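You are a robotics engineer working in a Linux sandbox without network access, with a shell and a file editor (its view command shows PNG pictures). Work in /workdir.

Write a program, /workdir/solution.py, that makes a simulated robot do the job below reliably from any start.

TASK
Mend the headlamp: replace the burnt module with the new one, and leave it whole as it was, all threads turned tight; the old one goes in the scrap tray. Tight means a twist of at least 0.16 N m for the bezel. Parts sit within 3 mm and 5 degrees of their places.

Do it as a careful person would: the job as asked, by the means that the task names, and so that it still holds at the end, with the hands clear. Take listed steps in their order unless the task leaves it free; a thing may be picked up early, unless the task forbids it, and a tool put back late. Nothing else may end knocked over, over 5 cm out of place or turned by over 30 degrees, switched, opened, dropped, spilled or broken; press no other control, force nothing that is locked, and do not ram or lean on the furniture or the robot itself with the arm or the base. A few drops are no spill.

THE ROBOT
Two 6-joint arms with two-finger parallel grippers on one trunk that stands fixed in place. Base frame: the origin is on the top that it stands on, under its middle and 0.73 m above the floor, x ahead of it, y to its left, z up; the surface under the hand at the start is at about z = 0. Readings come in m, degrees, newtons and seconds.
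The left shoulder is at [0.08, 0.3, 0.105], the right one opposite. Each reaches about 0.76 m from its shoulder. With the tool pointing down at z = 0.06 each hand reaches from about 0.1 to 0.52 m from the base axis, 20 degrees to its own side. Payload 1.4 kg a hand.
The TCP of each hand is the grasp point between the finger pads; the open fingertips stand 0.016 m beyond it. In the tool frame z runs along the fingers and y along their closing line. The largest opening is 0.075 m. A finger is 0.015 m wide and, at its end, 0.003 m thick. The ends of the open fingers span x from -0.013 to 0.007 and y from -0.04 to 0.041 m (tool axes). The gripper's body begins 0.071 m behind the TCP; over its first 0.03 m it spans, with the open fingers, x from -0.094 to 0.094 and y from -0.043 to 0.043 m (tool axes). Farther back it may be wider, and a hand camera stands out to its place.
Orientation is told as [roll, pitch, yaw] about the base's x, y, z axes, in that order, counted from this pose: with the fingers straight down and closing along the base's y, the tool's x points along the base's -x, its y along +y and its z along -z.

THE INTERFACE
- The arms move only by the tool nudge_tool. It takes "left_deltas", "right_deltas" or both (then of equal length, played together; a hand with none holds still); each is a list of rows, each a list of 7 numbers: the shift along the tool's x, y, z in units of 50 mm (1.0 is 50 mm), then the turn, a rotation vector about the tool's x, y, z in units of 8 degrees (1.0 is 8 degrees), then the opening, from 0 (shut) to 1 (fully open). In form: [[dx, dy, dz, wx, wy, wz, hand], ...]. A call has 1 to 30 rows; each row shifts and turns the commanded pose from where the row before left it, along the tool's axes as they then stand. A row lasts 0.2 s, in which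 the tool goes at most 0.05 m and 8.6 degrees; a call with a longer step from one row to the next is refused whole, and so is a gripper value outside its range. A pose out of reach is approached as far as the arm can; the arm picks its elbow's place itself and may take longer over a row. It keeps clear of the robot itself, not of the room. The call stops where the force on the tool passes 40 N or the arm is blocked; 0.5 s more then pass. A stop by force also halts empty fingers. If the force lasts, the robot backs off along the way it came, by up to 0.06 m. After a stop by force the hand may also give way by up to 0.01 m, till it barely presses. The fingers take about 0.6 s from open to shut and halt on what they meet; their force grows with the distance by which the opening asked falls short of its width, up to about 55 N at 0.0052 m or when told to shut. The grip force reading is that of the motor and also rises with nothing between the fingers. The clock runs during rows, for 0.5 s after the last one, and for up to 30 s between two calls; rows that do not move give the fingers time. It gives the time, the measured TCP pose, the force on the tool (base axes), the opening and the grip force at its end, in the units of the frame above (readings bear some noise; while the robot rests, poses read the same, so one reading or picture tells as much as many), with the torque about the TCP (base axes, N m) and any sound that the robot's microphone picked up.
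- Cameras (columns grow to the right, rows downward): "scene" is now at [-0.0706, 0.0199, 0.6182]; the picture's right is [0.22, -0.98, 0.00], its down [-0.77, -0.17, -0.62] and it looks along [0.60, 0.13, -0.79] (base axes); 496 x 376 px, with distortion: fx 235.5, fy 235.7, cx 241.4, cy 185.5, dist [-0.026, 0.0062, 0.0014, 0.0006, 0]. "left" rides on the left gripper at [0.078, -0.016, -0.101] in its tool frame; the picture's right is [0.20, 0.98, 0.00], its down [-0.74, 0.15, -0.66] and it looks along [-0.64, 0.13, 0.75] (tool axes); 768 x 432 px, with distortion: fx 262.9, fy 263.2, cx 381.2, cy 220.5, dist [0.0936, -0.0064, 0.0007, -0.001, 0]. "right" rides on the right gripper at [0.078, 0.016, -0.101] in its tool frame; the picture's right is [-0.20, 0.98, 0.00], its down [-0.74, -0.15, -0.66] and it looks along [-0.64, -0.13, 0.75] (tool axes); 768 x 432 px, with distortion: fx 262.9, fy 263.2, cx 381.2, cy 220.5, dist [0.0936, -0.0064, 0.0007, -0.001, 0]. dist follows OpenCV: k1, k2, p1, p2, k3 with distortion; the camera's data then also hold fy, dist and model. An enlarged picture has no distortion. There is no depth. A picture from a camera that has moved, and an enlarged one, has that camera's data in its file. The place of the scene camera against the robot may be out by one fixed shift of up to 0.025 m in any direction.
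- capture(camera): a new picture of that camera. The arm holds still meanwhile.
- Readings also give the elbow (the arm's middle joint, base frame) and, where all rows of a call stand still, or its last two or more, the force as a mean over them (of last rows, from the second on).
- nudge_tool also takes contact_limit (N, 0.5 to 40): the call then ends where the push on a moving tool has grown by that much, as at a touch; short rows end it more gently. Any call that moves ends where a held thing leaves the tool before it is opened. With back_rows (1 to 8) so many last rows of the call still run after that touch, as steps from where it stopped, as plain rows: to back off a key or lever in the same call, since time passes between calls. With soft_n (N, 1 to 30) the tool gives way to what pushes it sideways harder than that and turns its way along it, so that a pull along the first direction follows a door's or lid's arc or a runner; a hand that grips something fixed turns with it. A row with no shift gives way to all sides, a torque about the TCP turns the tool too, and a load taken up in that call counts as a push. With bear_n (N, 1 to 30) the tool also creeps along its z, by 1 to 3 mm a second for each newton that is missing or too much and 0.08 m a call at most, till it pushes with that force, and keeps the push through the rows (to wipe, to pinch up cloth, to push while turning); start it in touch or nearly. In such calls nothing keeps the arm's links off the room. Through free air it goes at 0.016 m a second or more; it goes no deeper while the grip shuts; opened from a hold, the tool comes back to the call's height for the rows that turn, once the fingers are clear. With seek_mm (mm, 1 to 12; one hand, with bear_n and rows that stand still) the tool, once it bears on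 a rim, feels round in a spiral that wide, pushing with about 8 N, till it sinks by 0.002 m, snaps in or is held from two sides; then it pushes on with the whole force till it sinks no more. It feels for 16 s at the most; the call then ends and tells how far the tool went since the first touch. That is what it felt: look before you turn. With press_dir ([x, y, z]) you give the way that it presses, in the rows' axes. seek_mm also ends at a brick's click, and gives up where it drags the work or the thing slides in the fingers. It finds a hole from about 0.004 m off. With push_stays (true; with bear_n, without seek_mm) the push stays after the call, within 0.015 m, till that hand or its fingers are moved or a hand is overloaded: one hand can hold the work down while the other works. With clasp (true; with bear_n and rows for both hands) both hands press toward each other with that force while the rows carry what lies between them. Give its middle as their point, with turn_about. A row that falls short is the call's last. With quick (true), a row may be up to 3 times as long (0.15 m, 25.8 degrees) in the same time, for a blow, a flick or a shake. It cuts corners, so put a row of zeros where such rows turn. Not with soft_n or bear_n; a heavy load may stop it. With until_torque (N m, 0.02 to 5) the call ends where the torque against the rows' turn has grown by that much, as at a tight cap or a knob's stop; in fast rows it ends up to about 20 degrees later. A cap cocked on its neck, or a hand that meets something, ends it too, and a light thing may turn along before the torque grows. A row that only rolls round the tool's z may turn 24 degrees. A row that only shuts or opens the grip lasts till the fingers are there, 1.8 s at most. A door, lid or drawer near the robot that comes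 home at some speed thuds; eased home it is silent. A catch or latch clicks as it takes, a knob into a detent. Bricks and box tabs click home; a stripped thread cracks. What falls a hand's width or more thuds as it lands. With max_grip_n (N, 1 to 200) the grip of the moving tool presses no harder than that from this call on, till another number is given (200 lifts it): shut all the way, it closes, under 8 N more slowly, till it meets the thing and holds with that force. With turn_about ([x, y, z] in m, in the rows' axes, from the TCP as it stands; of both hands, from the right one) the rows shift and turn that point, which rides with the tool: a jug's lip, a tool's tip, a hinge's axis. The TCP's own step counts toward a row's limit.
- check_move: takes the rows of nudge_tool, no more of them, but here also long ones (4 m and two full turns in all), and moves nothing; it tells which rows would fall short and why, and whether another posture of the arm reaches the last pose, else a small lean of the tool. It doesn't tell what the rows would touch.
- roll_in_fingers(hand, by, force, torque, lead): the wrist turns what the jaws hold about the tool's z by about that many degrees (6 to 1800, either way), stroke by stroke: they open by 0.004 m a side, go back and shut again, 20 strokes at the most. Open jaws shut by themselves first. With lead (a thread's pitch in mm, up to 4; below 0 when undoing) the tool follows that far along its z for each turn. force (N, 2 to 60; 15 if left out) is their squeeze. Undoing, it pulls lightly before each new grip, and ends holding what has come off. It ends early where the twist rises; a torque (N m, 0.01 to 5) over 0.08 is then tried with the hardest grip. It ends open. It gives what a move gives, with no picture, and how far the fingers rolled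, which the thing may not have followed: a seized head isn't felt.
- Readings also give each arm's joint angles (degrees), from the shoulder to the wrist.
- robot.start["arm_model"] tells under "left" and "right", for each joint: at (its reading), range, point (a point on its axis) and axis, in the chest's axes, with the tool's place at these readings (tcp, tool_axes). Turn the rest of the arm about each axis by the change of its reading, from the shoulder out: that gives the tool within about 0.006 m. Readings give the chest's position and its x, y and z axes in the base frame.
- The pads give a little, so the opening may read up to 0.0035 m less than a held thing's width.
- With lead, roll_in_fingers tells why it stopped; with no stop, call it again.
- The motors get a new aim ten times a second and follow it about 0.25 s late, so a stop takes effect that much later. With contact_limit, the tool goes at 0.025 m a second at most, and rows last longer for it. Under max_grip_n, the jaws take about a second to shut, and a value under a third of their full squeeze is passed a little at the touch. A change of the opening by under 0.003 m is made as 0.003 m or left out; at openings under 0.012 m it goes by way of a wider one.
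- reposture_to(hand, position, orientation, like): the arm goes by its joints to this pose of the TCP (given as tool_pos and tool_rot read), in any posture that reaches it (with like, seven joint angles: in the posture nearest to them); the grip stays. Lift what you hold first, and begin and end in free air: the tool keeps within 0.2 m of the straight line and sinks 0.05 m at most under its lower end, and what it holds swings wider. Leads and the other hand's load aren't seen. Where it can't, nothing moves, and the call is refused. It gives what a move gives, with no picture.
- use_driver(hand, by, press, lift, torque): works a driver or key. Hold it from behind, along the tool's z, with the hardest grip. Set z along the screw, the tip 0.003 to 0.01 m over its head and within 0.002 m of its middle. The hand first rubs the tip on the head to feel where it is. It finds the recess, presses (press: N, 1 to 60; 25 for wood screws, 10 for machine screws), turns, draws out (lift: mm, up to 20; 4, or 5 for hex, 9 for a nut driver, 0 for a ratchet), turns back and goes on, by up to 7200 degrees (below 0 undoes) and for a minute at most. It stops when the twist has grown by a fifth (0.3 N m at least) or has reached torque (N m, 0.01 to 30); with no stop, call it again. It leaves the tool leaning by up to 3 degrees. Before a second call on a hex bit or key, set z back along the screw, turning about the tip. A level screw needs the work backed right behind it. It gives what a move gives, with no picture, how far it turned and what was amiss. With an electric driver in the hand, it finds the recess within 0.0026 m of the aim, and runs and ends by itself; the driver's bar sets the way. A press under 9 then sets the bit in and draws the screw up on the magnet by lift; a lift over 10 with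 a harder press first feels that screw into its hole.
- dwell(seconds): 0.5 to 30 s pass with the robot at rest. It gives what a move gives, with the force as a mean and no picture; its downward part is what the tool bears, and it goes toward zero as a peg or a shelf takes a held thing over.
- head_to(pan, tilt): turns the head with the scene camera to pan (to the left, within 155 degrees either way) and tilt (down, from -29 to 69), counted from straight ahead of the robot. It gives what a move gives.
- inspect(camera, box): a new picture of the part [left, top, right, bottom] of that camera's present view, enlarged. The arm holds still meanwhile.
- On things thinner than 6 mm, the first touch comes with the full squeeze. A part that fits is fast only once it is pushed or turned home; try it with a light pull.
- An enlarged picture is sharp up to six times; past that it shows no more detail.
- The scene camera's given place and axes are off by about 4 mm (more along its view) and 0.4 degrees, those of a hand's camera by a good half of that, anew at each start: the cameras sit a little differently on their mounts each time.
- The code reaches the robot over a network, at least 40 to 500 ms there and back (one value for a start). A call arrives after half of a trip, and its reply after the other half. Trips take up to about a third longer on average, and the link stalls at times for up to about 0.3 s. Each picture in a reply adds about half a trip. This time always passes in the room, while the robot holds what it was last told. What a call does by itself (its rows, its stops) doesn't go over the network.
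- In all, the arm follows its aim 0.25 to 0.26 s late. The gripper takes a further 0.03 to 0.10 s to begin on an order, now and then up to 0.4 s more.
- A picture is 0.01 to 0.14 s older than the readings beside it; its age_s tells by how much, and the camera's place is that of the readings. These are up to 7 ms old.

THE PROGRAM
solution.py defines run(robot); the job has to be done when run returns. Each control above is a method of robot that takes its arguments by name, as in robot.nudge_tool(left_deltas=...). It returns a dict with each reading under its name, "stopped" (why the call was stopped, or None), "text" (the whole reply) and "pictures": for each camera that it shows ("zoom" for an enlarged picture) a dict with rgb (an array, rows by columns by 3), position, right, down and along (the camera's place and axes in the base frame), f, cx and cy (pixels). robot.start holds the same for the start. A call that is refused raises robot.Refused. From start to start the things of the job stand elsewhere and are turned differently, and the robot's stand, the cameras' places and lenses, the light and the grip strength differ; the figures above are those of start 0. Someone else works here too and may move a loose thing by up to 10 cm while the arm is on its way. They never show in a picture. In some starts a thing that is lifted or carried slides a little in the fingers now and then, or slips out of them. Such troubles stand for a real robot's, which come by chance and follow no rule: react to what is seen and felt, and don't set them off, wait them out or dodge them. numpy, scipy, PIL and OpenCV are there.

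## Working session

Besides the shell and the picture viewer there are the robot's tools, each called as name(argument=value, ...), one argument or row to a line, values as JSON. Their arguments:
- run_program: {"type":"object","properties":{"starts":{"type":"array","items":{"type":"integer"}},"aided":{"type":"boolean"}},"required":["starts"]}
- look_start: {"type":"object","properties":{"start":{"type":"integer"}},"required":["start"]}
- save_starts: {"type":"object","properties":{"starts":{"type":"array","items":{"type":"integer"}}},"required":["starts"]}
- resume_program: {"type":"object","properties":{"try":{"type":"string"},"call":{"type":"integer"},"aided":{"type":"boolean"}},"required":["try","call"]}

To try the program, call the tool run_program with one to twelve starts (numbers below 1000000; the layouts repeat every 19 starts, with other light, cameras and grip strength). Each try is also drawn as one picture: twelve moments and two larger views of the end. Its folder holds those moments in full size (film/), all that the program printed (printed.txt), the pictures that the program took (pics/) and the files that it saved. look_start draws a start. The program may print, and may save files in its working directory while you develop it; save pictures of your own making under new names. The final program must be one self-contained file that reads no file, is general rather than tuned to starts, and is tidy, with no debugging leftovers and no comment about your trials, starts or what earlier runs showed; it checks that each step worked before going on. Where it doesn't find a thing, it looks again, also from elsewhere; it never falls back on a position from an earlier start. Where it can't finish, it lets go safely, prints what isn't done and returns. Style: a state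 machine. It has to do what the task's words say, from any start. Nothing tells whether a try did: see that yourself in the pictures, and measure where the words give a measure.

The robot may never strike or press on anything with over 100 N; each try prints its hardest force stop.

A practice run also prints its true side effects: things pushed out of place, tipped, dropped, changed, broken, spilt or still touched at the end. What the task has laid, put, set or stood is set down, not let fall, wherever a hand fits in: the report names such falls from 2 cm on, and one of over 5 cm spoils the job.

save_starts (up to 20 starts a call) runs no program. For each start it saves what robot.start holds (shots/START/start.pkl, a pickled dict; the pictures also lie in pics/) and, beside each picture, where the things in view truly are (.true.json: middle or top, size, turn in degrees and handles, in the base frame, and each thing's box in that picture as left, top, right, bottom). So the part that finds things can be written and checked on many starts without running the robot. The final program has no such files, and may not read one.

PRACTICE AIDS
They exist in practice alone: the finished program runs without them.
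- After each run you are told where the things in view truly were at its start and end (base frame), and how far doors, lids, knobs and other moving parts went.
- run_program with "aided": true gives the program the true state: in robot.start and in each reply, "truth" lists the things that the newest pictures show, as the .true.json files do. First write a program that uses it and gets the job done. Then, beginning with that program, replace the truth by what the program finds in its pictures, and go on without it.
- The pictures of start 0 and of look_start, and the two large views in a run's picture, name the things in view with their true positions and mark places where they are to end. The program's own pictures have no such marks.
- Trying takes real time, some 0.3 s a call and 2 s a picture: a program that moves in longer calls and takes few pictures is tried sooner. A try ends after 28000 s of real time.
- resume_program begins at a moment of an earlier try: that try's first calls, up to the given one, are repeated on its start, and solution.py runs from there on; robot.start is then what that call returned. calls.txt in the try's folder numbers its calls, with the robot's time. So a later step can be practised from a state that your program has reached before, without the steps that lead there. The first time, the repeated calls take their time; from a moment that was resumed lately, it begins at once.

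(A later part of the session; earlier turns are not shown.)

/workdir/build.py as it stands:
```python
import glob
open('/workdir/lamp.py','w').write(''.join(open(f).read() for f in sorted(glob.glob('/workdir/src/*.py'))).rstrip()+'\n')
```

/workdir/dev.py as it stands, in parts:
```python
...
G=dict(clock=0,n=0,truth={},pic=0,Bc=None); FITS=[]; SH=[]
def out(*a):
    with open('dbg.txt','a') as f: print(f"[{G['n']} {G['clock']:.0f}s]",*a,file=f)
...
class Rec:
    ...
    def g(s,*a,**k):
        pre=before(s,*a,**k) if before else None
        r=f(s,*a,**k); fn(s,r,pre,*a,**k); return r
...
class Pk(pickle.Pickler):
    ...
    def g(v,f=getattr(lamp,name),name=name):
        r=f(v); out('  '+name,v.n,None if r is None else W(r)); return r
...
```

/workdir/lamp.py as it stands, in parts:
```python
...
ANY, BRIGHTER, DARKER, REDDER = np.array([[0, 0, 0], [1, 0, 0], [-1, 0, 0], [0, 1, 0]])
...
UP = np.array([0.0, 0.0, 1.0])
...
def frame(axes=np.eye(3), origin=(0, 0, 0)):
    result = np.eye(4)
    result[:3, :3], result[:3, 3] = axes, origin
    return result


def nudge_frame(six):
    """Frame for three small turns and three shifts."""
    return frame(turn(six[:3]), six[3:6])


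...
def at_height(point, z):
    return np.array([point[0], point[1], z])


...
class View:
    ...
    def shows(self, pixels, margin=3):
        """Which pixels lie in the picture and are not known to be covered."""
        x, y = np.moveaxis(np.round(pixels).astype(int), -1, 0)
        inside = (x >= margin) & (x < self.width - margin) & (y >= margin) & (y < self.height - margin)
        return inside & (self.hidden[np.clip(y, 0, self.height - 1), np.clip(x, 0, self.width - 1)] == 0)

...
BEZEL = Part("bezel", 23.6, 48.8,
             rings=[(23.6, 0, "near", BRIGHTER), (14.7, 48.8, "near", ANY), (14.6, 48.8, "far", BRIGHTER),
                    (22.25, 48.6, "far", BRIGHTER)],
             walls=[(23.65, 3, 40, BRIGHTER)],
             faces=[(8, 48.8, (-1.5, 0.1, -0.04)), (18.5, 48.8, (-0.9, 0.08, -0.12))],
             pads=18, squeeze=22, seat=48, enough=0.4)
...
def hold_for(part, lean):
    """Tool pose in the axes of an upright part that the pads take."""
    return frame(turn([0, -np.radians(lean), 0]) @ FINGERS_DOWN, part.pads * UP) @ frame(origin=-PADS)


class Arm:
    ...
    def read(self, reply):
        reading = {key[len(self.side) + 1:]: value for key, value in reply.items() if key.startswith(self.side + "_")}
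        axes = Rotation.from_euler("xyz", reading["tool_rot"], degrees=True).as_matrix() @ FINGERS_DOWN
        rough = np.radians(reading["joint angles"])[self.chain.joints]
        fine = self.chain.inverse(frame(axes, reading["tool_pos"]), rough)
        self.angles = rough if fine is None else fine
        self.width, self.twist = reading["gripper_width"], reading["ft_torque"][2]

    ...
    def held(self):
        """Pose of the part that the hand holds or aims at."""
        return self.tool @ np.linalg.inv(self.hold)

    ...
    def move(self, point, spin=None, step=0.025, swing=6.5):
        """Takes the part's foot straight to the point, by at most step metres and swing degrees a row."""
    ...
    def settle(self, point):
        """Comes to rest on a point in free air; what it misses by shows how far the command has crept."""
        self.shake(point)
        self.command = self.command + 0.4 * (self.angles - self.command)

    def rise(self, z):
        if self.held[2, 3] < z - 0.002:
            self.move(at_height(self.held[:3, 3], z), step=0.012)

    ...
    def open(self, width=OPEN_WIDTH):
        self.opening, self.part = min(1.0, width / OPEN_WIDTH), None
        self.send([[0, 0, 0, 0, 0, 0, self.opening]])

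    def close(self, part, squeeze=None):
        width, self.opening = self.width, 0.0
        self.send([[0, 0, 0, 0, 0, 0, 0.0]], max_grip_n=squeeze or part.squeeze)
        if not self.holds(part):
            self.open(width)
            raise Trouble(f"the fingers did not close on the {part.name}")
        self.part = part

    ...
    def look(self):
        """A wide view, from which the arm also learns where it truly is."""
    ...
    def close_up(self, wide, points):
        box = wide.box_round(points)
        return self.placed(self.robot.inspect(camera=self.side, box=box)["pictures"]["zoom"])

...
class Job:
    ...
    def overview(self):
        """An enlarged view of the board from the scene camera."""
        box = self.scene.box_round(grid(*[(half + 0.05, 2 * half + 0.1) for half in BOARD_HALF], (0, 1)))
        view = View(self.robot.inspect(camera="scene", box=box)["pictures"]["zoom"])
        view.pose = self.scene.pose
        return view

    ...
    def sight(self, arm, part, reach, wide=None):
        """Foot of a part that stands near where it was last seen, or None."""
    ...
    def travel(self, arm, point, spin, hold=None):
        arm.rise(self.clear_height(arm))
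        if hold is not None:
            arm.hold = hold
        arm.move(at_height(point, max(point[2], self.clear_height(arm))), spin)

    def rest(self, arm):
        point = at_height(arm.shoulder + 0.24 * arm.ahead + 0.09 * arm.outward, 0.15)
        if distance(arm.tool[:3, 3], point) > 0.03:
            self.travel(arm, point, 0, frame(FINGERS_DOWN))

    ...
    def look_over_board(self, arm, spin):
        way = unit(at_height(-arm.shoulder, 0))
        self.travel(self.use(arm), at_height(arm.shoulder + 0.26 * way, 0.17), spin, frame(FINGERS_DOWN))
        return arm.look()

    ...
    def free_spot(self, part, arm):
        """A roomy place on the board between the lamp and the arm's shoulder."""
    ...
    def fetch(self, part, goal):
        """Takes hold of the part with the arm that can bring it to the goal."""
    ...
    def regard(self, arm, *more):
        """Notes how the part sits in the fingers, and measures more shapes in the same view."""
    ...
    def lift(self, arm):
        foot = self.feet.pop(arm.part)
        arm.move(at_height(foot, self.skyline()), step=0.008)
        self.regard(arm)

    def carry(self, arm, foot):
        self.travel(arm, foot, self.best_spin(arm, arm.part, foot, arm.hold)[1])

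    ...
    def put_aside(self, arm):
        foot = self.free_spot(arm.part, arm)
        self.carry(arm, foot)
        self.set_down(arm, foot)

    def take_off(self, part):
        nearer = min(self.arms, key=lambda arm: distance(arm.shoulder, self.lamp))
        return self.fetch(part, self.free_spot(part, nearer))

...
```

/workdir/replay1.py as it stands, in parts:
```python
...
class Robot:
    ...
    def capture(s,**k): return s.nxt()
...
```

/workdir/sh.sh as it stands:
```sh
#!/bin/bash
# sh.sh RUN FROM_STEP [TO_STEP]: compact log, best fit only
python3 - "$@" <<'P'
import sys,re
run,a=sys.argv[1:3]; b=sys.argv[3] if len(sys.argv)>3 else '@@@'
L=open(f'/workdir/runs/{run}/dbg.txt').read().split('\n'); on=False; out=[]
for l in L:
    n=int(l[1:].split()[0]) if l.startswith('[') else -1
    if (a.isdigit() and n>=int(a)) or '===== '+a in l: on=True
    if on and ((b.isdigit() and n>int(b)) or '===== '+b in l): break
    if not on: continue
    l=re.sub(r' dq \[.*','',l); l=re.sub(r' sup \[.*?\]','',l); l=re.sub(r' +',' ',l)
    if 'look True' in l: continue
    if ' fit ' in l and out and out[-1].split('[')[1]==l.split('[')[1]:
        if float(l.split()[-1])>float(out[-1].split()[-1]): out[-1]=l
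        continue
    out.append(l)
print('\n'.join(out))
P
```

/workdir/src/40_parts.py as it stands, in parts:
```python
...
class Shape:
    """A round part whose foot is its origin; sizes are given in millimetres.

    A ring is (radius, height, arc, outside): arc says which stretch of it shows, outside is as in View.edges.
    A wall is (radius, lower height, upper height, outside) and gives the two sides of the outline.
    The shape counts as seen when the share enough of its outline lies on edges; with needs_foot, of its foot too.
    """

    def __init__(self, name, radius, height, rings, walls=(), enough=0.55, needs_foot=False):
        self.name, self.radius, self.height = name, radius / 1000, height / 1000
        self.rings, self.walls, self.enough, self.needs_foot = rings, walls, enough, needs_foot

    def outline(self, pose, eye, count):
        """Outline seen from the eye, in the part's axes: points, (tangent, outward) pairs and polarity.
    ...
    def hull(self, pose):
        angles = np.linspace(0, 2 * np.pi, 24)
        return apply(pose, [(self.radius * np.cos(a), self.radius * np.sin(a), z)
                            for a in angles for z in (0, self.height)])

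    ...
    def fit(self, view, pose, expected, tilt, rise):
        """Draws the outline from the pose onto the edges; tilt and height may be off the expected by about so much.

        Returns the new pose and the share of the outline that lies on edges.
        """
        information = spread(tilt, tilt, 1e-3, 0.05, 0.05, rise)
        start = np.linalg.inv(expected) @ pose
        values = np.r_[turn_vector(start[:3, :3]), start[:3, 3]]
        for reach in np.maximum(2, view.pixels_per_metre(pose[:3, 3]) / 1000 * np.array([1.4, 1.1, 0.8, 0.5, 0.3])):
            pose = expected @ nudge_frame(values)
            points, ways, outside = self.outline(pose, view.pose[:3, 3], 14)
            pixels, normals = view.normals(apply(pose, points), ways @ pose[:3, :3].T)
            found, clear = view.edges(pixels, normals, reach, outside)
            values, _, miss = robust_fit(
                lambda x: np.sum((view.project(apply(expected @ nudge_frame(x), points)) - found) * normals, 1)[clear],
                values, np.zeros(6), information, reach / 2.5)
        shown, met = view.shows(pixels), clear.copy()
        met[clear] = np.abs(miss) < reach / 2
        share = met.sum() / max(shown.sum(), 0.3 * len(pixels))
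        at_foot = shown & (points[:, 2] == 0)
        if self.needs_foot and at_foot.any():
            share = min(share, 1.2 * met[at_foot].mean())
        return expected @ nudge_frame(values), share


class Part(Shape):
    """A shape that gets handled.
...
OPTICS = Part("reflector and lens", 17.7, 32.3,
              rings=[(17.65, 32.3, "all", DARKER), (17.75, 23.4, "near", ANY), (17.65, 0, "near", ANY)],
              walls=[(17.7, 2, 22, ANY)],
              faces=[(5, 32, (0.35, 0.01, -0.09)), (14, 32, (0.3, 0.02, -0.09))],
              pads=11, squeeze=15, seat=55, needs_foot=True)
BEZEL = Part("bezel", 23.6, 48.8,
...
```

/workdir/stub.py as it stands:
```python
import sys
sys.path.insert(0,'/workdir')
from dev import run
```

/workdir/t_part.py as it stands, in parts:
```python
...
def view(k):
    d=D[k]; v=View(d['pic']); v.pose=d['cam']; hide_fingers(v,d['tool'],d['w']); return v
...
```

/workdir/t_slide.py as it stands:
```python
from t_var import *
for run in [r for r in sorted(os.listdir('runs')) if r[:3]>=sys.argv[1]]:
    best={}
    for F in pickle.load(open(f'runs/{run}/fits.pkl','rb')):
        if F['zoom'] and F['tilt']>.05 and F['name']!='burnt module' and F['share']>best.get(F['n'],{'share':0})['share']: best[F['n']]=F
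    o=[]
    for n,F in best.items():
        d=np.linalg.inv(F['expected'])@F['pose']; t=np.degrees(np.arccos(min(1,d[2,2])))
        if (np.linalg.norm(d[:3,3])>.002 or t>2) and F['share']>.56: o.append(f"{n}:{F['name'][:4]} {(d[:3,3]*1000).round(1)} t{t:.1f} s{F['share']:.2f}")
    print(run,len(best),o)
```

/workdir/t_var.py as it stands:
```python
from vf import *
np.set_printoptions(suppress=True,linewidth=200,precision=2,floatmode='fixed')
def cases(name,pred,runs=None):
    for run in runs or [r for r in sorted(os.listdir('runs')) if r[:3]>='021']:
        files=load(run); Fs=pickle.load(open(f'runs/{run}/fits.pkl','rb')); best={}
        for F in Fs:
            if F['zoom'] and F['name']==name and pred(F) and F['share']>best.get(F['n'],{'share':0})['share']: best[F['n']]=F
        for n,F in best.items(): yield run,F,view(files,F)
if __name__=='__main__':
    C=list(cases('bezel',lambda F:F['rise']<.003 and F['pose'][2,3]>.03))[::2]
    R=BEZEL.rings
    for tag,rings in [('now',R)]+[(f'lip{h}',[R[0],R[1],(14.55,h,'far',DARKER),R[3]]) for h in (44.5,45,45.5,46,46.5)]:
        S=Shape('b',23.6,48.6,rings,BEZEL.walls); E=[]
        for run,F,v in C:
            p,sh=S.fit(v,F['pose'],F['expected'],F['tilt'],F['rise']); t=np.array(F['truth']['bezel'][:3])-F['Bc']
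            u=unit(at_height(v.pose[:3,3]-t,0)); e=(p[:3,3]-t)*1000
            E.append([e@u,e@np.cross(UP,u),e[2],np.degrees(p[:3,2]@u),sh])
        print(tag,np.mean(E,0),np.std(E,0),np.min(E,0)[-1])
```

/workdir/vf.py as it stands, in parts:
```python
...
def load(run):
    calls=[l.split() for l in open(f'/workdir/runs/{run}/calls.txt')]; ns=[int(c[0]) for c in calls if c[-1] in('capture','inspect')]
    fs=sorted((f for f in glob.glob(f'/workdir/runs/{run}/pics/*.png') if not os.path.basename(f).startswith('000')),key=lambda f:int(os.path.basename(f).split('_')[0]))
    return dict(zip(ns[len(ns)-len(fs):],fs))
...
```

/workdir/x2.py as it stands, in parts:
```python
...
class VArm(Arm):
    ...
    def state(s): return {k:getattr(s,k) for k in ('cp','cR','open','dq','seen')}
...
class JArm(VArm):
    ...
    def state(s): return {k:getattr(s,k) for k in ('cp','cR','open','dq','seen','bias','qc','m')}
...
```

```bash
cd /workdir && ./sh.sh 024_start201 74 95 | cut -c1-170 | grep -v "nospot" | grep -v "TRUTH \(lens\|refl\|burnt\)"; echo; for r in runs/02[24]_*; do echo -n "$r "; awk '/===== PARK_BEZEL/{exit} /TRUTH bezel/{z=$7; y=$NF} /TRUTH headlamp body/{if($7+0>12)b=b" "$7} END{print z,y,b}' $r/dbg.txt; done; python3 vf.py 024_start15 106 123 119 102
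```

```text
[74 143s] shake l foot [319.2 -2.2 45.9] tilt 0.2 spin 100 err [-0.3 -0.8 0.8] F [-1.1, 0.8, -1.2] tw -0.01 w 0.0749
[76 143s] fit bezel [319.0 -2.0 45.5] tilt [0.5 0.5] share 0.54
[77 146s] close l foot [319.3 -1.8 46.4] tilt 0.2 spin 100 err [-0.4 -0.3 1.0] F [-1.0, 1.3, -0.3] tw 0.02 w 0.0461 26.8
[78 153s] TRUTH bezel [320.0 0.0 47.0] tilt 0 yaw 179.0
[79 154s] move l foot [319.8 1.1 45.0] tilt 0.5 spin -100 err [ 0.7 2.9 -0.5] F [3.6, -1.8, 1.8] tw -0.03 w 0.0461
[80 155s] open l foot [319.7 1.2 44.8] tilt 0.5 spin -100 err [ 0.6 3.0 -0.7] F [2.5, -1.5, 0.9] tw -0.05 w 0.075 0.0
[82 162s] move l foot [318.7 -1.6 45.0] tilt 0.1 spin 100 err [-0.3 0.4 -0.5] F [1.7, -2.2, 0.3] tw 0.01 w 0.075
[83 165s] shake l foot [318.2 -1.9 45.3] tilt 0.1 spin 100 err [-0.8 0.1 -0.2] F [1.4, -0.4, 0.5] tw 0.01 w 0.075
[85 165s] fit bezel [318.9 -1.9 46.4] tilt [0.4 0.2] share 0.48
[86 169s] shake l foot [318.0 -2.0 47.4] tilt 0.2 spin 100 err [-0.8 -0.2 1.0] F [-1.6, 2.7, -2.0] tw -0.01 w 0.075
[88 169s] fit bezel [319.6 -1.4 46.8] tilt [0.2 0.0] share 0.43
[89 172s] shake l foot [318.0 -1.8 44.9] tilt 0.2 spin 100 err [-1.5 -0.5 -1.9] F [0.0, -0.8, -0.1] tw 0.02 w 0.075
[91 172s] fit bezel [319.1 -1.7 46.6] tilt [0.3 0.2] share 0.45
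[92 175s] close l foot [318.1 -2.3 44.8] tilt 0.0 spin 100 err [-1.4 -1.2 -2.0] F [1.4, -2.7, 1.1] tw 0.01 w 0.0461 26.3
[93 182s] TRUTH bezel [319.0 -3.0 50.0] tilt 0 yaw 19.0
[94 182s] move l foot [320.0 -0.2 45.4] tilt 0.3 spin -100 err [ 0.8 1.4 -1.2] F [-0.3, 0.5, -0.8] tw -0.05 w 0.0461
[95 184s] TRUTH bezel [320.0 0.0 48.0] tilt 0 yaw 27.0
[95 184s] open l foot [319.8 -0.4 45.5] tilt 0.3 spin -100 err [ 0.6 1.2 -1.1] F [2.4, -1.8, -0.7] tw 0.02 w 0.075 0.1
[95 184s] ===== PARK_BEZEL
[95 184s] PLAN bezel right lean 10 0

runs/022_start0 -101.0 29.0  319.0 318.0 319.0 319.0 319.0 320.0
runs/022_start1 48.0] 26.0 
runs/022_start10 48.0] 30.0  50.0
runs/022_start13 48.0] 26.0  100.0 100.0 100.0
runs/022_start14 48.0] 27.0 
runs/022_start16 -100.0 25.0  319.0
runs/022_start18 48.0] 29.0  50.0 50.0 50.0 50.0 50.0
runs/022_start4 48.0] 30.0 
runs/022_start5 48.0] 29.0 
runs/022_start7 48.0] 25.0 
runs/022_start8 48.0] 26.0 
runs/022_start9 -100.0 29.0  269.0 269.0 269.0
runs/024_start11 48.0] 26.0 
runs/024_start12 48.0] 29.0 
runs/024_start15 48.0] 27.0 
runs/024_start17 48.0] 31.0 
runs/024_start18 48.0] 29.0  50.0 50.0 50.0
runs/024_start200 48.0] 29.0  50.0 50.0 50.0
runs/024_start201 48.0] 27.0 
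runs/024_start202 48.0] 24.0 
runs/024_start203 48.0] 29.0  100.0
runs/024_start204 48.0] 30.0 
runs/024_start205 48.0] 29.0 
runs/024_start206 -100.0 27.0  319.0
```

View /workdir/pics/m.png

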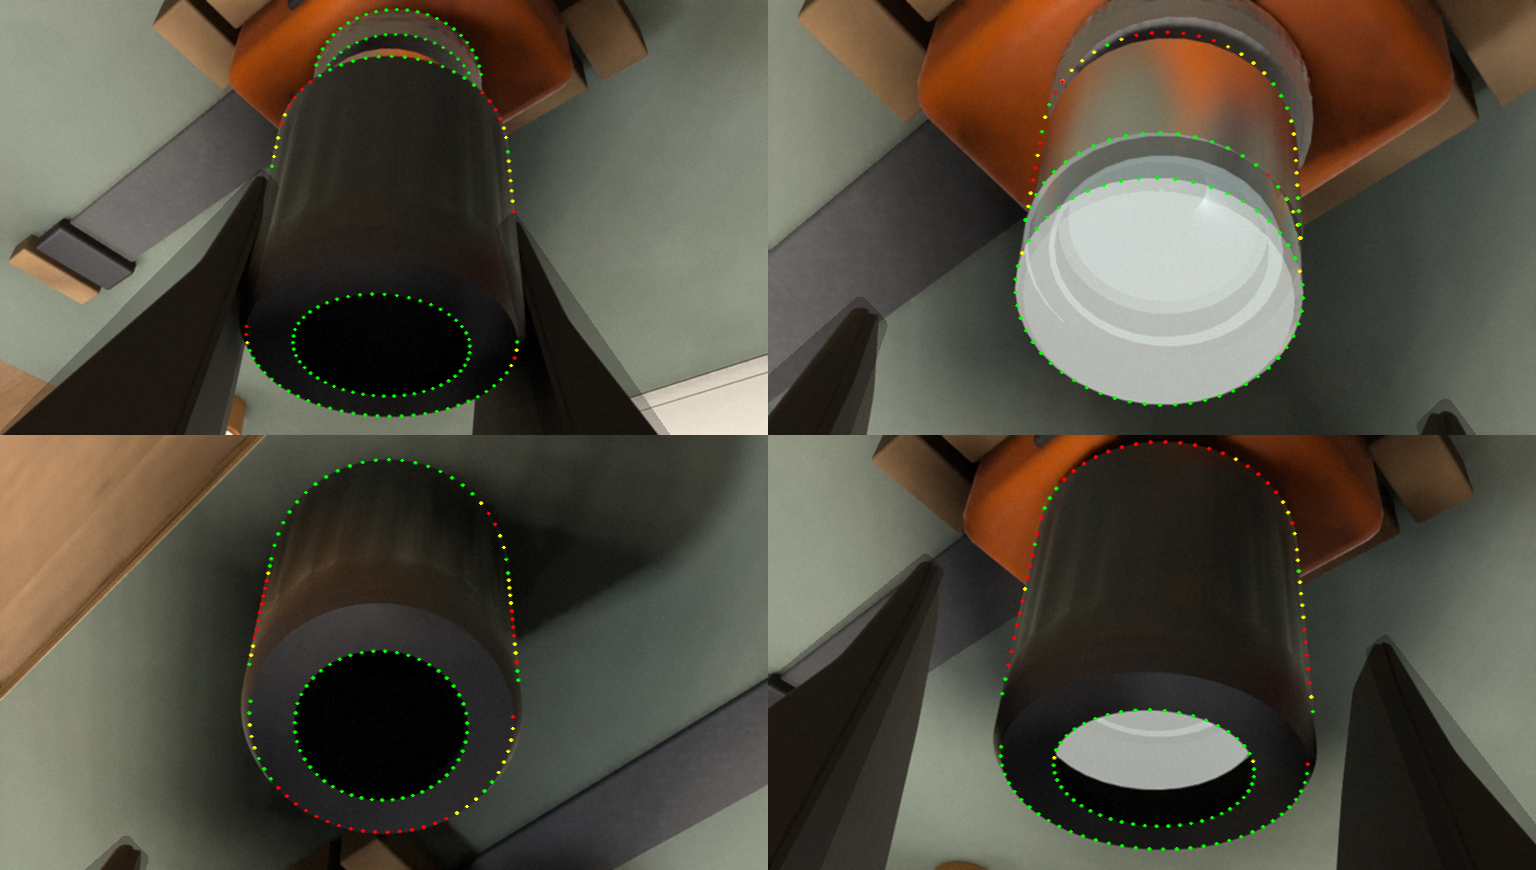

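```bash
cd /workdir && ls runs/024_start201/*.pkl | tr '\n' ' '; cat > solution.py <<'P'
import sys
sys.path.insert(0,'/workdir')
import dev
from dev import *
def script(job):
    arm=job.take_off(BEZEL); foot=job.feet[BEZEL]
    def show(tag):
        t={x['name']:x for x in G['last'].get('truth') or []}
        print(tag,'spin',arm.spin,'z %.1f'%(arm.held[2,3]*1000),'tw',arm.twist,'F',G['last'][arm.side+'_wrist_force'],[(t[k]['foot_top_z'][0],t[k]['yaw']) for k in ('bezel','headlamp body') if k in t])
    show('closed'); s0=arm.spin
    arm.move(foot+.006*UP); arm.look(); show('up6')
    arm.move(foot); show('down')
    for d in (5,10,15,20,30):
        arm.move(foot+.001*UP,s0-d); show('back')
    arm.move(foot+.006*UP); show('up6')
    arm.move(foot); show('down')
    for d in (0,20,40):
        arm.move(foot,s0+d); show('fwd')
    for d in (20,0,-10,-20,-30):
        arm.move(foot+.001*UP,s0+d); show('back')
    arm.move(foot+.006*UP); show('up6')
def run(robot): dev.run(robot,'024_start201/state_95_PARK_BEZEL.pkl',script)
P
```

```text
runs/024_start201/fits.pkl runs/024_start201/shakes.pkl runs/024_start201/state_0_SURVEY.pkl runs/024_start201/state_117_RECOVER.pkl runs/024_start201/state_119_UNSCREW.pkl runs/024_start201/state_139_RECOVER.pkl runs/024_start201/state_139_UNSCREW.pkl runs/024_start201/state_159_RECOVER.pkl runs/024_start201/state_159_UNSCREW.pkl runs/024_start201/state_179_RECOVER.pkl runs/024_start201/state_179_UNSCREW.pkl runs/024_start201/state_18_UNSCREW.pkl runs/024_start201/state_199_RECOVER.pkl runs/024_start201/state_199_UNSCREW.pkl runs/024_start201/state_219_RECOVER.pkl runs/024_start201/state_95_PARK_BEZEL.pkl 
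```

resume_program(
  try="024_start201",
  call=95,
  aided=true,
)

```text
start 201: the program ran to its end; ended at 213 s after 20 calls; force stops 0; side effects: lamp bezel is still touched; picture: runs/025_start201/film.png
truly, at the start (base frame, m): new module middle [0.455, -0.046, 0.023], turned 101.0 degrees; lens middle [0.32, 0.0, 0.08], turned -90.0 degrees; bezel middle [0.32, 0.0, 0.067], turned -90.0 degrees; scrap tray top [0.415, 0.185, 0.016], turned -90.0 degrees; scrap tray middle [0.415, 0.185, 0.022], turned -90.0 degrees; headlamp board middle [0.365, 0.0, 0.012], turned -90.0 degrees; headlamp body middle [0.319, 0.0, 0.031], turned -90.0 degrees; headlamp leaflet middle [0.633, 0.0, 0.133], turned -90.0 degrees
truly, at the end (base frame, m): new module middle [0.455, -0.046, 0.023], turned 101.0 degrees; lens middle [0.32, 0.0, 0.083], turned -75.0 degrees; bezel middle [0.32, 0.0, 0.075], turned 27.0 degrees; scrap tray top [0.415, 0.185, 0.016], turned -90.0 degrees; headlamp body middle [0.319, 0.0, 0.034], turned -89.0 degrees; headlamp board middle [0.365, 0.0, 0.012], turned -90.0 degrees; scrap tray middle [0.415, 0.185, 0.022], turned -90.0 degrees; headlamp leaflet middle [0.633, 0.0, 0.133], turned -90.0 degrees
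closed spin 0 z 50.8 tw -0.05 F [0.6, 0.9, 0.1] [(0.048, 27.0), (0.012, -89.0)]
 script(load_state(robot,state))
          ~~~~~~^^^^^^^^^^^^^^^^^^^^^^^^^
  File "solution.py", line 11, in script
    arm.move(foot+.006*UP); arm.look(); show('up6')
                                        ~~~~^^^^^^^
  File "solution.py", line 9, in show
    print(tag,'spin',arm.spin,'z %.1f'%(arm.held[2,3]*1000),'tw',arm.twist,'F',G['last'][arm.side+'_wrist_force'],[(t[k]['foot_top_z'][0],t[k]['yaw']) for k in ('bezel','headlamp body') if k in t])
                                                                               ~~~~~~~~~^^^^^^^^^^^^^^^^^^^^^^^^^
KeyError: 'right_wrist_force'
```

```bash
cd /workdir && sed -i "s/ arm.look(); show('up6')/ show('up6')/" solution.py
```

```text
(no output)
```

resume_program(
  try="024_start201",
  call=95,
  aided=true,
)

```text
start 201: the program ran to its end; ended at 230 s after 33 calls; force stops 0; side effects: lamp bezel is still touched; picture: runs/026_start201/film.png
truly, at the start (base frame, m): new module middle [0.455, -0.046, 0.023], turned 101.0 degrees; lens middle [0.32, 0.0, 0.08], turned -90.0 degrees; bezel middle [0.32, 0.0, 0.067], turned -90.0 degrees; scrap tray top [0.415, 0.185, 0.016], turned -90.0 degrees; scrap tray middle [0.415, 0.185, 0.022], turned -90.0 degrees; headlamp board middle [0.365, 0.0, 0.012], turned -90.0 degrees; headlamp body middle [0.319, 0.0, 0.031], turned -90.0 degrees; headlamp leaflet middle [0.633, 0.0, 0.133], turned -90.0 degrees
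truly, at the end (base frame, m): new module middle [0.455, -0.046, 0.023], turned 101.0 degrees; lens middle [0.322, 0.0, 0.08], turned -75.0 degrees; bezel middle [0.32, 0.0, 0.076], turned 56.0 degrees; scrap tray top [0.415, 0.185, 0.016], turned -90.0 degrees; headlamp body middle [0.319, 0.0, 0.031], turned -89.0 degrees; headlamp board middle [0.365, 0.0, 0.012], turned -90.0 degrees; scrap tray middle [0.415, 0.185, 0.022], turned -90.0 degrees; headlamp leaflet middle [0.633, 0.0, 0.133], turned -90.0 degrees
closed spin 0 z 46.9 tw 0.02 F [-2.8, -2.7, -0.2] [(0.048, 27.0), (0.012, -89.0)]
up6 spin 0 z 50.5 tw -0.02 F [-1.1, -1.6, -3.9] [(0.05, 27.0), (0.015, -90.0)]
down spin 0 z 46.7 tw 0.0 F [-0.7, -0.1, 3.4] [(0.048, 27.0), (0.012, -90.0)]
back spin -5 z 47.2 tw -0.36 F [-1.2, -2.8, -4.6] [(0.048, 30.0), (0.012, -89.0)]
back spin -10 z 47.5 tw -0.05 F [0.0, -0.7, 0.0] [(0.048, 36.0), (0.012, -89.0)]
back spin -15 z 47.5 tw -0.02 F [0.0, -1.1, -0.8] [(0.048, 41.0), (0.012, -89.0)]
back spin -20 z 47.7 tw -0.04 F [3.2, 2.9, 0.6] [(0.048, 46.0), (0.012, -89.0)]
back spin -30 z 47.4 tw -0.02 F [0.4, 0.9, -0.8] [(0.048, 56.0), (0.012, -89.0)]
up6 spin -30 z 54.9 tw 0.0 F [1.9, 0.8, -0.6] [(0.055, 56.0), (0.012, -89.0)]
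down spin -30 z 46.8 tw -0.03 F [-0.9, 0.5, 3.4] [(0.047, 56.0), (0.012, -90.0)]
fwd spin 0 z 46.9 tw 0.05 F [-1.8, -2.8, -1.4] [(0.048, 27.0), (0.012, -91.0)]
fwd spin 20 z 47.1 tw 0.05 F [0.4, 0.1, 0.1] [(0.047, 7.0), (0.012, -91.0)]
fwd spin 40 z 47.1 tw 0.11 F [1.9, 0.7, 1.6] [(0.047, -13.0), (0.012, -91.0)]
back spin 20 z 47.4 tw -0.07 F [-1.8, -1.6, -2.8] [(0.048, 6.0), (0.012, -89.0)]
back spin 0 z 47.5 tw -0.07 F [0.8, 1.9, 0.0] [(0.048, 26.0), (0.012, -89.0)]
back spin -10 z 47.7 tw -0.08 F [1.7, 1.2, -0.7] [(0.048, 36.0), (0.012, -89.0)]
back spin -20 z 47.3 tw -0.08 F [0.3, 0.2, -0.2] [(0.048, 46.0), (0.012, -89.0)]
back spin -30 z 47.3 tw -0.04 F [-0.2, 0.7, 0.1] [(0.048, 56.0), (0.012, -89.0)]
up6 spin -30 z 51.8 tw 0.0 F [0.6, 1.0, -0.3] [(0.052, 56.0), (0.012, -89.0)]
```

```bash
cd /workdir
./sh.sh 024_start18 PARK_OPTICS SCRAP_OLD | cut -c1-170 | grep -v "nospot" | tail -32; python3 t_slide.py 024; ./sh.sh 024_start206 SCRAP_OLD FIT_NEW | cut -c1-170 | tail -22
```

```text
[121 204s] move l foot [321.3 50.7 93.3] tilt 0.3 spin 0 err [ 0.9 1.2 -1.6] F [0.0, 1.3, -0.4] tw -0.02 w 0.0636
[122 205s] move l foot [321.5 50.5 53.9] tilt 0.3 spin 0 err [ 1.1 1.0 -0.5] F [0.4, 0.3, 1.6] tw -0.01 w 0.0636
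[123 208s] shake l foot [321.3 50.7 53.6] tilt 0.2 spin 0 err [ 1.0 1.2 -0.8] F [0.7, 0.5, -0.1] tw 0.02 w 0.0636
[125 208s] fit reflector and lens [320.2 49.4 54.7] tilt [-0.4 0.2] share 0.98
[126 211s] shake l foot [320.6 49.1 54.9] tilt 0.1 spin 0 err [ 0.5 -0.3 0.2] F [2.2, -2.1, 0.4] tw -0.01 w 0.0636
[128 211s] fit reflector and lens [320.3 49.5 54.7] tilt [-0.4 0.2] share 0.97
[129 214s] close l foot [320.0 49.5 54.9] tilt 0.2 spin 0 err [0.4 0.0 0.3] F [0.2, -0.6, -0.3] tw 0.0 w 0.0337 14.4
[130 215s] TRUTH reflector [321.0 48.0 68.0] tilt 0 yaw -89.0
[130 215s] TRUTH lens [321.0 48.0 85.0] tilt 0 yaw -89.0
[130 215s] move l foot [320.9 48.6 68.1] tilt 0.1 spin 0 err [ 0.6 -0.9 -0.9] F [0.0, 1.1, -1.4] tw 0.01 w 0.0337
[132 215s] fit reflector and lens [321.4 48.4 68.4] tilt [-0.4 0.2] share 0.85
[133 217s] TRUTH reflector [397.0 126.0 70.0] tilt 1 yaw -73.0
[133 217s] TRUTH lens [397.0 126.0 87.0] tilt 1 yaw -73.0
[133 217s] move l foot [397.2 128.4 68.7] tilt 0.3 spin 0 err [ 1.1 -1.6 -0.3] F [-3.6, 0.9, -1.5] tw 0.02 w 0.0337
[134 219s] TRUTH reflector [396.0 127.0 27.0] tilt 0 yaw -73.0
[134 219s] TRUTH lens [396.0 127.0 44.0] tilt 0 yaw -72.0
[134 219s] move l foot [396.1 129.0 26.5] tilt 0.3 spin 0 err [-0.0 -1.0 0.5] F [1.8, -1.5, 0.6] tw 0.02 w 0.0337
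[135 219s] TRUTH reflector [395.0 127.0 27.0] tilt 0 yaw -73.0
[136 219s] fit reflector and lens [396.2 127.1 26.6] tilt [-0.4 0.2] share 0.88
[137 220s] TRUTH reflector [396.0 129.0 20.0] tilt 0 yaw -72.0
[137 220s] TRUTH lens [396.0 129.0 37.0] tilt 0 yaw -72.0
[137 220s] move l foot [396.3 128.9 19.1] tilt 0.4 spin 0 err [ 0.1 -1.1 1.1] F [0.0, -0.1, 0.8] tw -0.03 w 0.0337
[138 221s] TRUTH reflector [396.0 129.0 13.0] tilt 0 yaw -72.0
[138 221s] TRUTH lens [396.0 129.0 30.0] tilt 0 yaw -72.0
[138 221s] move l foot [396.0 128.7 12.2] tilt 0.0 spin 0 err [ 0.0 -1.3 1.7] F [0.0, -0.5, 1.2] tw 0.02 w 0.0337
[139 222s] TRUTH reflector [396.0 128.0 12.0] tilt 0 yaw -73.0
[139 222s] TRUTH lens [395.0 128.0 29.0] tilt 0 yaw -72.0
[139 222s] open l foot [396.1 128.6 10.2] tilt 0.1 spin 0 err [ 0.0 -1.4 -0.3] F [0.0, -0.4, 0.5] tw 0.01 w 0.0517 0.1
[140 224s] move l foot [395.9 127.0 69.2] tilt 0.4 spin 0 err [-0.3 -1.5 1.3] F [-2.0, 1.2, -1.0] tw -0.01 w 0.0517
[142 224s] fit reflector and lens [395.5 128.3 11.0] tilt [-0.2 -0.2] share 0.42
[142 224s] !!!! TROUBLE the reflector and lens does not stand where it was put
[142 224s] ===== RECOVER
024_start11 15 []
024_start12 18 []
024_start15 3 []
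024_start17 16 []
024_start18 9 []
024_start200 15 []
024_start201 1 ['116:beze [-2.00 -0.30 -3.40] t0.1 s0.79']
024_start202 17 []
024_start203 14 []
024_start204 15 []
024_start205 17 []
024_start206 19 []
025_start201 0 []
026_start201 0 []
[166 285s] shake l foot [419.1 84.0 15.7] tilt 0.1 spin 0 err [-0.5 -0.5 -0.3] F [2.3, -0.4, 0.5] tw 0.02 w 0.0528
[168 285s] fit burnt module [418.9 84.7 16.0] tilt [-0.1 -0.2] share 0.88
[169 289s] close l foot [419.3 84.1 16.0] tilt 0.1 spin 0 err [-0.5 -0.9 0.1] F [1.2, -1.2, -0.8] tw 0.0 w 0.0228 12.4
[170 291s] TRUTH burnt module [417.0 85.0 66.0] tilt 0 yaw -63.0
[170 291s] move l foot [417.9 84.8 66.5] tilt 0.4 spin 0 err [-0.8 -0.0 -2.3] F [-4.5, 2.3, -2.2] tw 0.0 w 0.0228
[171 291s] TRUTH burnt module [417.0 85.0 67.0] tilt 0 yaw -63.0
[172 291s] fit burnt module [418.6 85.1 66.2] tilt [-0.6 0.1] share 0.96
[173 293s] TRUTH burnt module [417.0 85.0 66.0] tilt 0 yaw -63.0
[173 293s] move l foot [417.9 84.2 66.8] tilt 0.1 spin 0 err [ 0.1 0.1 -2.0] F [5.2, -3.2, 0.9] tw 0.0 w 0.0228
[174 293s] TRUTH burnt module [417.0 85.0 65.0] tilt 0 yaw -63.0
[174 293s] find_tray 174 [417.8 84.5 16.0]
[175 295s] TRUTH burnt module [417.0 83.0 32.0] tilt 0 yaw -63.0
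[175 295s] move l foot [418.0 82.8 31.0] tilt 0.2 spin 0 err [ 0.2 -1.6 1.0] F [3.3, -0.4, 0.0] tw 0.01 w 0.0228
[177 295s] fit burnt module [418.9 83.4 30.8] tilt [-1.1 0.3] share 0.98
[178 297s] TRUTH burnt module [416.0 84.0 22.0] tilt 0 yaw -63.0
[178 297s] move l foot [417.4 84.7 22.2] tilt 0.1 spin 0 err [-0.3 0.2 0.2] F [-2.6, 1.8, -0.5] tw -0.04 w 0.0228
[179 298s] TRUTH burnt module [417.0 83.0 17.0] tilt 1 yaw -63.0
[179 298s] move l foot [418.8 83.4 17.3] tilt 0.4 spin 0 err [ 0.9 -1.0 2.8] F [-0.4, -0.8, 0.8] tw 0.0 w 0.0228
[180 300s] TRUTH burnt module [418.0 83.0 16.0] tilt 0 yaw -63.0
[180 300s] open l foot [418.3 84.3 15.9] tilt 0.3 spin 0 err [ 0.4 -0.1 1.4] F [0.4, -0.2, 1.2] tw 0.04 w 0.0409 0.0
[181 301s] move l foot [418.8 83.3 62.7] tilt 0.1 spin 0 err [ 0.4 -0.9 -1.5] F [-2.5, 2.2, -2.3] tw -0.01 w 0.0409
[183 301s] fit burnt module [418.7 83.5 15.5] tilt [-0.1 -0.2] share 0.80
```

```bash
cd /workdir && ./sh.sh 024_start206 SCRAP_OLD FIT_NEW | cut -c1-170 | grep -n "fit\|TROUBLE\|TRUTH\|find" | sed -n 8,22p;  python3 - <<'P'
import pickle
for F in pickle.load(open('/workdir/runs/024_start206/fits.pkl','rb')):
    if F['name']=='burnt module' and F['zoom']: print(F['n'],round(F['share'],2),end='; ')
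P
```

```text
21:[150 266s] find_tray 150 [417.8 84.0 16.0]
22:[151 268s] TRUTH burnt module [418.0 86.0 34.0] tilt 1 yaw -62.0
24:[153 268s] fit burnt module [420.0 86.3 34.1] tilt [-1.0 0.5] share 0.85
25:[154 270s] TRUTH burnt module [418.0 84.0 26.0] tilt 0 yaw -63.0
27:[155 271s] TRUTH burnt module [417.0 84.0 17.0] tilt 0 yaw -63.0
29:[156 272s] TRUTH burnt module [418.0 84.0 16.0] tilt 0 yaw -63.0
32:[159 274s] fit burnt module [419.8 84.0 13.3] tilt [ 0.0 -0.2] share 0.39
33:[159 274s] !!!! TROUBLE the burnt module does not stand where it was put
39:[163 278s] fit burnt module [419.6 84.4 14.9] tilt [-0.5 0.1] share 0.77
43:[168 285s] fit burnt module [418.9 84.7 16.0] tilt [-0.1 -0.2] share 0.88
45:[170 291s] TRUTH burnt module [417.0 85.0 66.0] tilt 0 yaw -63.0
47:[171 291s] TRUTH burnt module [417.0 85.0 67.0] tilt 0 yaw -63.0
48:[172 291s] fit burnt module [418.6 85.1 66.2] tilt [-0.6 0.1] share 0.96
49:[173 293s] TRUTH burnt module [417.0 85.0 66.0] tilt 0 yaw -63.0
51:[174 293s] TRUTH burnt module [417.0 85.0 65.0] tilt 0 yaw -63.0
148 0.82; 148 0.77; 148 0.83; 153 0.85; 153 0.85; 159 0.38; 159 0.39; 159 0.37; 163 0.75; 163 0.77; 168 0.86; 168 0.88; 172 0.96; 172 0.96; 172 0.96; 177 0.98; 177 0.98; 177 0.96; 183 0.78; 183 0.8; 
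```

```bash
cd /workdir && python3 vf.py 024_start206 159 183 024_start18 142 024_start201 123
```

```text
(no output)
```

View /workdir/pics/m.png

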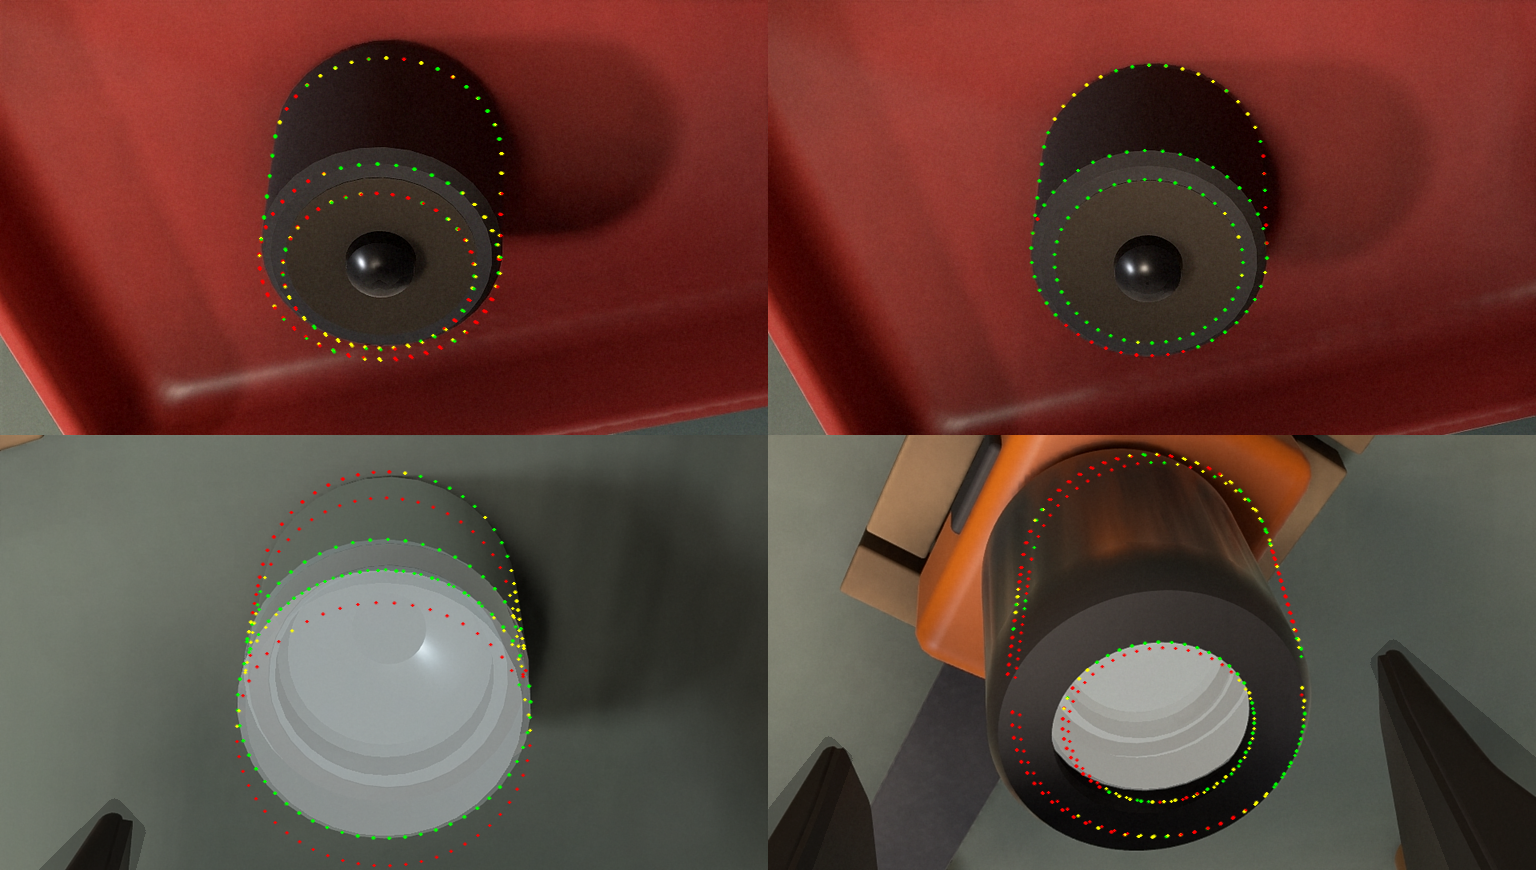

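```bash
cd /workdir && ls runs/024_start18/*.pkl | tr '\n' ' '; python3 - <<'P'
def sub(f,a,b,n=1):
    s=open(f).read(); assert s.count(a)>=1,(f,a); open(f,'w').write(s.replace(a,b) if n==0 else s.replace(a,b,n))
P='src/40_parts.py'
sub(P,'''        shown, met = view.shows(pixels), clear.copy()
        met[clear] = np.abs(miss) < reach / 2
        share = met.sum() / max(shown.sum(), 0.3 * len(pixels))
        at_foot = shown & (points[:, 2] == 0)
        if self.needs_foot and at_foot.any():
            share = min(share, 1.2 * met[at_foot].mean())
        return expected @ nudge_frame(values), share
''','''        shown = max(view.shows(pixels).sum(), 0.3 * len(pixels))
        return expected @ nudge_frame(values), np.sum(np.abs(miss) < reach / 2) / shown
''')
sub(P,'; with needs_foot, of its foot too.','.')
sub(P,', needs_foot=False','')
sub(P,'self.enough, self.needs_foot = rings, walls, enough, needs_foot','self.enough = rings, walls, enough')
sub(P,', needs_foot=True)',''')
REFLECTOR = Part("reflector", 17.7, 23.2,
                 rings=[(17.7, 23.2, "all", ANY), (15.2, 23.2, "all", ANY)],
                 faces=[(16.5, 23.2, (0.35, 0.01, -0.09))],
                 pads=11, squeeze=15, seat=55)
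LENS = Part("lens", 17.7, 15.6,
            rings=[(17.65, 15.6, "all", DARKER), (17.7, 6.6, "near", DARKER)],
            faces=[(5, 15.6, (0.35, 0.01, -0.09)), (14, 15.6, (0.3, 0.02, -0.09))],
            pads=12, squeeze=15, seat=72)''')
P
python3 build.py; cat > solution.py <<'P'
import sys
sys.path.insert(0,'/workdir')
import dev
from dev import *
def script(job):
    def T(name):
        v=G['truth'][name]; return np.array(v[:3])-G['Bc']
    arm=job.arms[0]
    def shot(S,foot,tag):
        w=arm.look(); arm.close_up(w,S.hull(frame(origin=foot))*[1,1,1]+0); out('SHOT',tag,G['n'])
        FITS.append(dict(n=G['n'],name='shot '+tag,cam=w.pose,zoom=True,share=0,pose=frame(origin=foot),truth=dict(G['truth']),Bc=G['Bc'],hidden=np.packbits(w.hidden*0),tilt=0))
    L=at_height(job.lamp,.072); job.feet[LENS]=L; job.feet[REFLECTOR]=job.feet.pop(OPTICS)
    job.travel(arm,L,0,hold_for(LENS,0)); arm.open(.063); job.sight(arm,LENS,.005); L=job.feet[LENS]
    arm.move(L,step=.008); arm.settle(L); arm.close(LENS); job.lift(arm); shot(REFLECTOR,job.feet[REFLECTOR],'refl-lamp-held')
    job.put_aside(arm); job.robot.capture(camera='scene'); job.overview()
    for spin in (0,60):
        job.travel(arm,job.feet[REFLECTOR],spin,hold_for(REFLECTOR,0)); shot(REFLECTOR,job.feet[REFLECTOR],'refl-lamp')
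    R=job.feet[REFLECTOR]; arm.open(.063); arm.move(at_height(R,arm.held[2,3]),0); arm.move(R,step=.008); arm.settle(R); shot(REFLECTOR,R,'refl-lamp-near')
    arm.close(REFLECTOR); job.feet.pop(REFLECTOR); arm.rise(.08); shot(REFLECTOR,arm.held[:3,3],'refl-held')
    spot=job.free_spot(REFLECTOR,arm); job.carry(arm,spot); arm.move(spot+.006*UP); arm.move(spot-.001*UP,step=.002); arm.open(.055); job.feet[REFLECTOR]=spot
    arm.rise(.07); shot(REFLECTOR,spot,'refl-board'); job.rest(arm); job.overview()
    job.look_over_board(arm,0)
    arm=job.fetch(LENS,spot); job.lift(arm); R=T('reflector'); job.carry(arm,R)
    for off in (.003,.002,.001,0):
        P=R+[off,0,0]; arm.move(at_height(P,.042),step=.005); arm.settle(at_height(P,.042)); job.regard(arm); shot(REFLECTOR,R,'refl-board-held')
        arm.move(at_height(P,.027),step=.003); job.regard(arm); print(off,(T('lens')-T('reflector'))*1000,G['truth']['reflector'][3]); R=T('reflector')
def run(robot): dev.run(robot,'024_start18/state_116_PARK_OPTICS.pkl',script)
P
```

```text
runs/024_start18/fits.pkl runs/024_start18/shakes.pkl runs/024_start18/state_0_SURVEY.pkl runs/024_start18/state_116_PARK_OPTICS.pkl runs/024_start18/state_142_RECOVER.pkl runs/024_start18/state_142_SCRAP_OLD.pkl runs/024_start18/state_166_FIT_NEW.pkl runs/024_start18/state_200_FIT_OPTICS.pkl runs/024_start18/state_20_UNSCREW.pkl runs/024_start18/state_220_FIT_OPTICS.pkl runs/024_start18/state_220_RECOVER.pkl runs/024_start18/state_240_FIT_OPTICS.pkl runs/024_start18/state_240_RECOVER.pkl runs/024_start18/state_260_FIT_OPTICS.pkl runs/024_start18/state_260_RECOVER.pkl runs/024_start18/state_280_FIT_OPTICS.pkl runs/024_start18/state_280_RECOVER.pkl runs/024_start18/state_300_RECOVER.pkl runs/024_start18/state_86_PARK_BEZEL.pkl 
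```

```bash
cd /workdir && f=$(ls runs/024_start11/state_*PARK_OPTICS.pkl); echo $f; sed -i "s#024_start18/state_116_PARK_OPTICS.pkl#${f#runs/}#" solution.py; grep -m1 "PLAN refl" runs/024_start11/dbg.txt
```

```text
runs/024_start11/state_116_PARK_OPTICS.pkl
[116 200s] PLAN reflector and lens right lean 0 60
```

```bash
cd /workdir && sed -i "s/arm=job.arms\[0\]/arm=job.use(job.arms[1])/; s/hold_for(LENS,0)/hold_for(LENS,10)/; s/hold_for(REFLECTOR,0)/hold_for(REFLECTOR,10)/" solution.py
```

```text
(no output)
```

resume_program(
  try="024_start11",
  call=116,
  aided=true,
)

```text
start 11: the program ran to its end; ended at 309 s after 108 calls; force stops 0; side effects: lamp lens is still touched; picture: runs/027_start11/film.png
truly, at the start (base frame, m): new module middle [0.455, -0.046, 0.023], turned 101.0 degrees; lens middle [0.32, 0.0, 0.08], turned -90.0 degrees; bezel middle [0.32, 0.0, 0.067], turned -90.0 degrees; scrap tray top [0.415, 0.185, 0.016], turned -90.0 degrees; scrap tray middle [0.415, 0.185, 0.022], turned -90.0 degrees; headlamp board middle [0.365, 0.0, 0.012], turned -90.0 degrees; headlamp body middle [0.319, 0.0, 0.031], turned -90.0 degrees; headlamp leaflet middle [0.633, 0.0, 0.133], turned -90.0 degrees
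truly, at the end (base frame, m): new module middle [0.455, -0.046, 0.023], turned 101.0 degrees; reflector middle [0.392, -0.077, 0.024], turned -102.0 degrees; lens middle [0.392, -0.077, 0.037], turned -105.0 degrees; bezel middle [0.239, -0.077, 0.036], turned 29.0 degrees; burnt module middle [0.321, -0.001, 0.054], turned -88.0 degrees; scrap tray top [0.415, 0.185, 0.016], turned -90.0 degrees; headlamp board middle [0.365, 0.0, 0.012], turned -90.0 degrees; headlamp body middle [0.319, 0.0, 0.031], turned -89.0 degrees; headlamp leaflet middle [0.633, 0.0, 0.133], turned -90.0 degrees; scrap tray middle [0.415, 0.185, 0.022], turned -90.0 degrees
0.003 [ 0.0  0.0 17.0] 0
0.002 [ 0.0  0.0 17.0] 0
0.001 [ 1.0  0.0 17.0] 0
0 [ 0.0  0.0 17.0] 0
```

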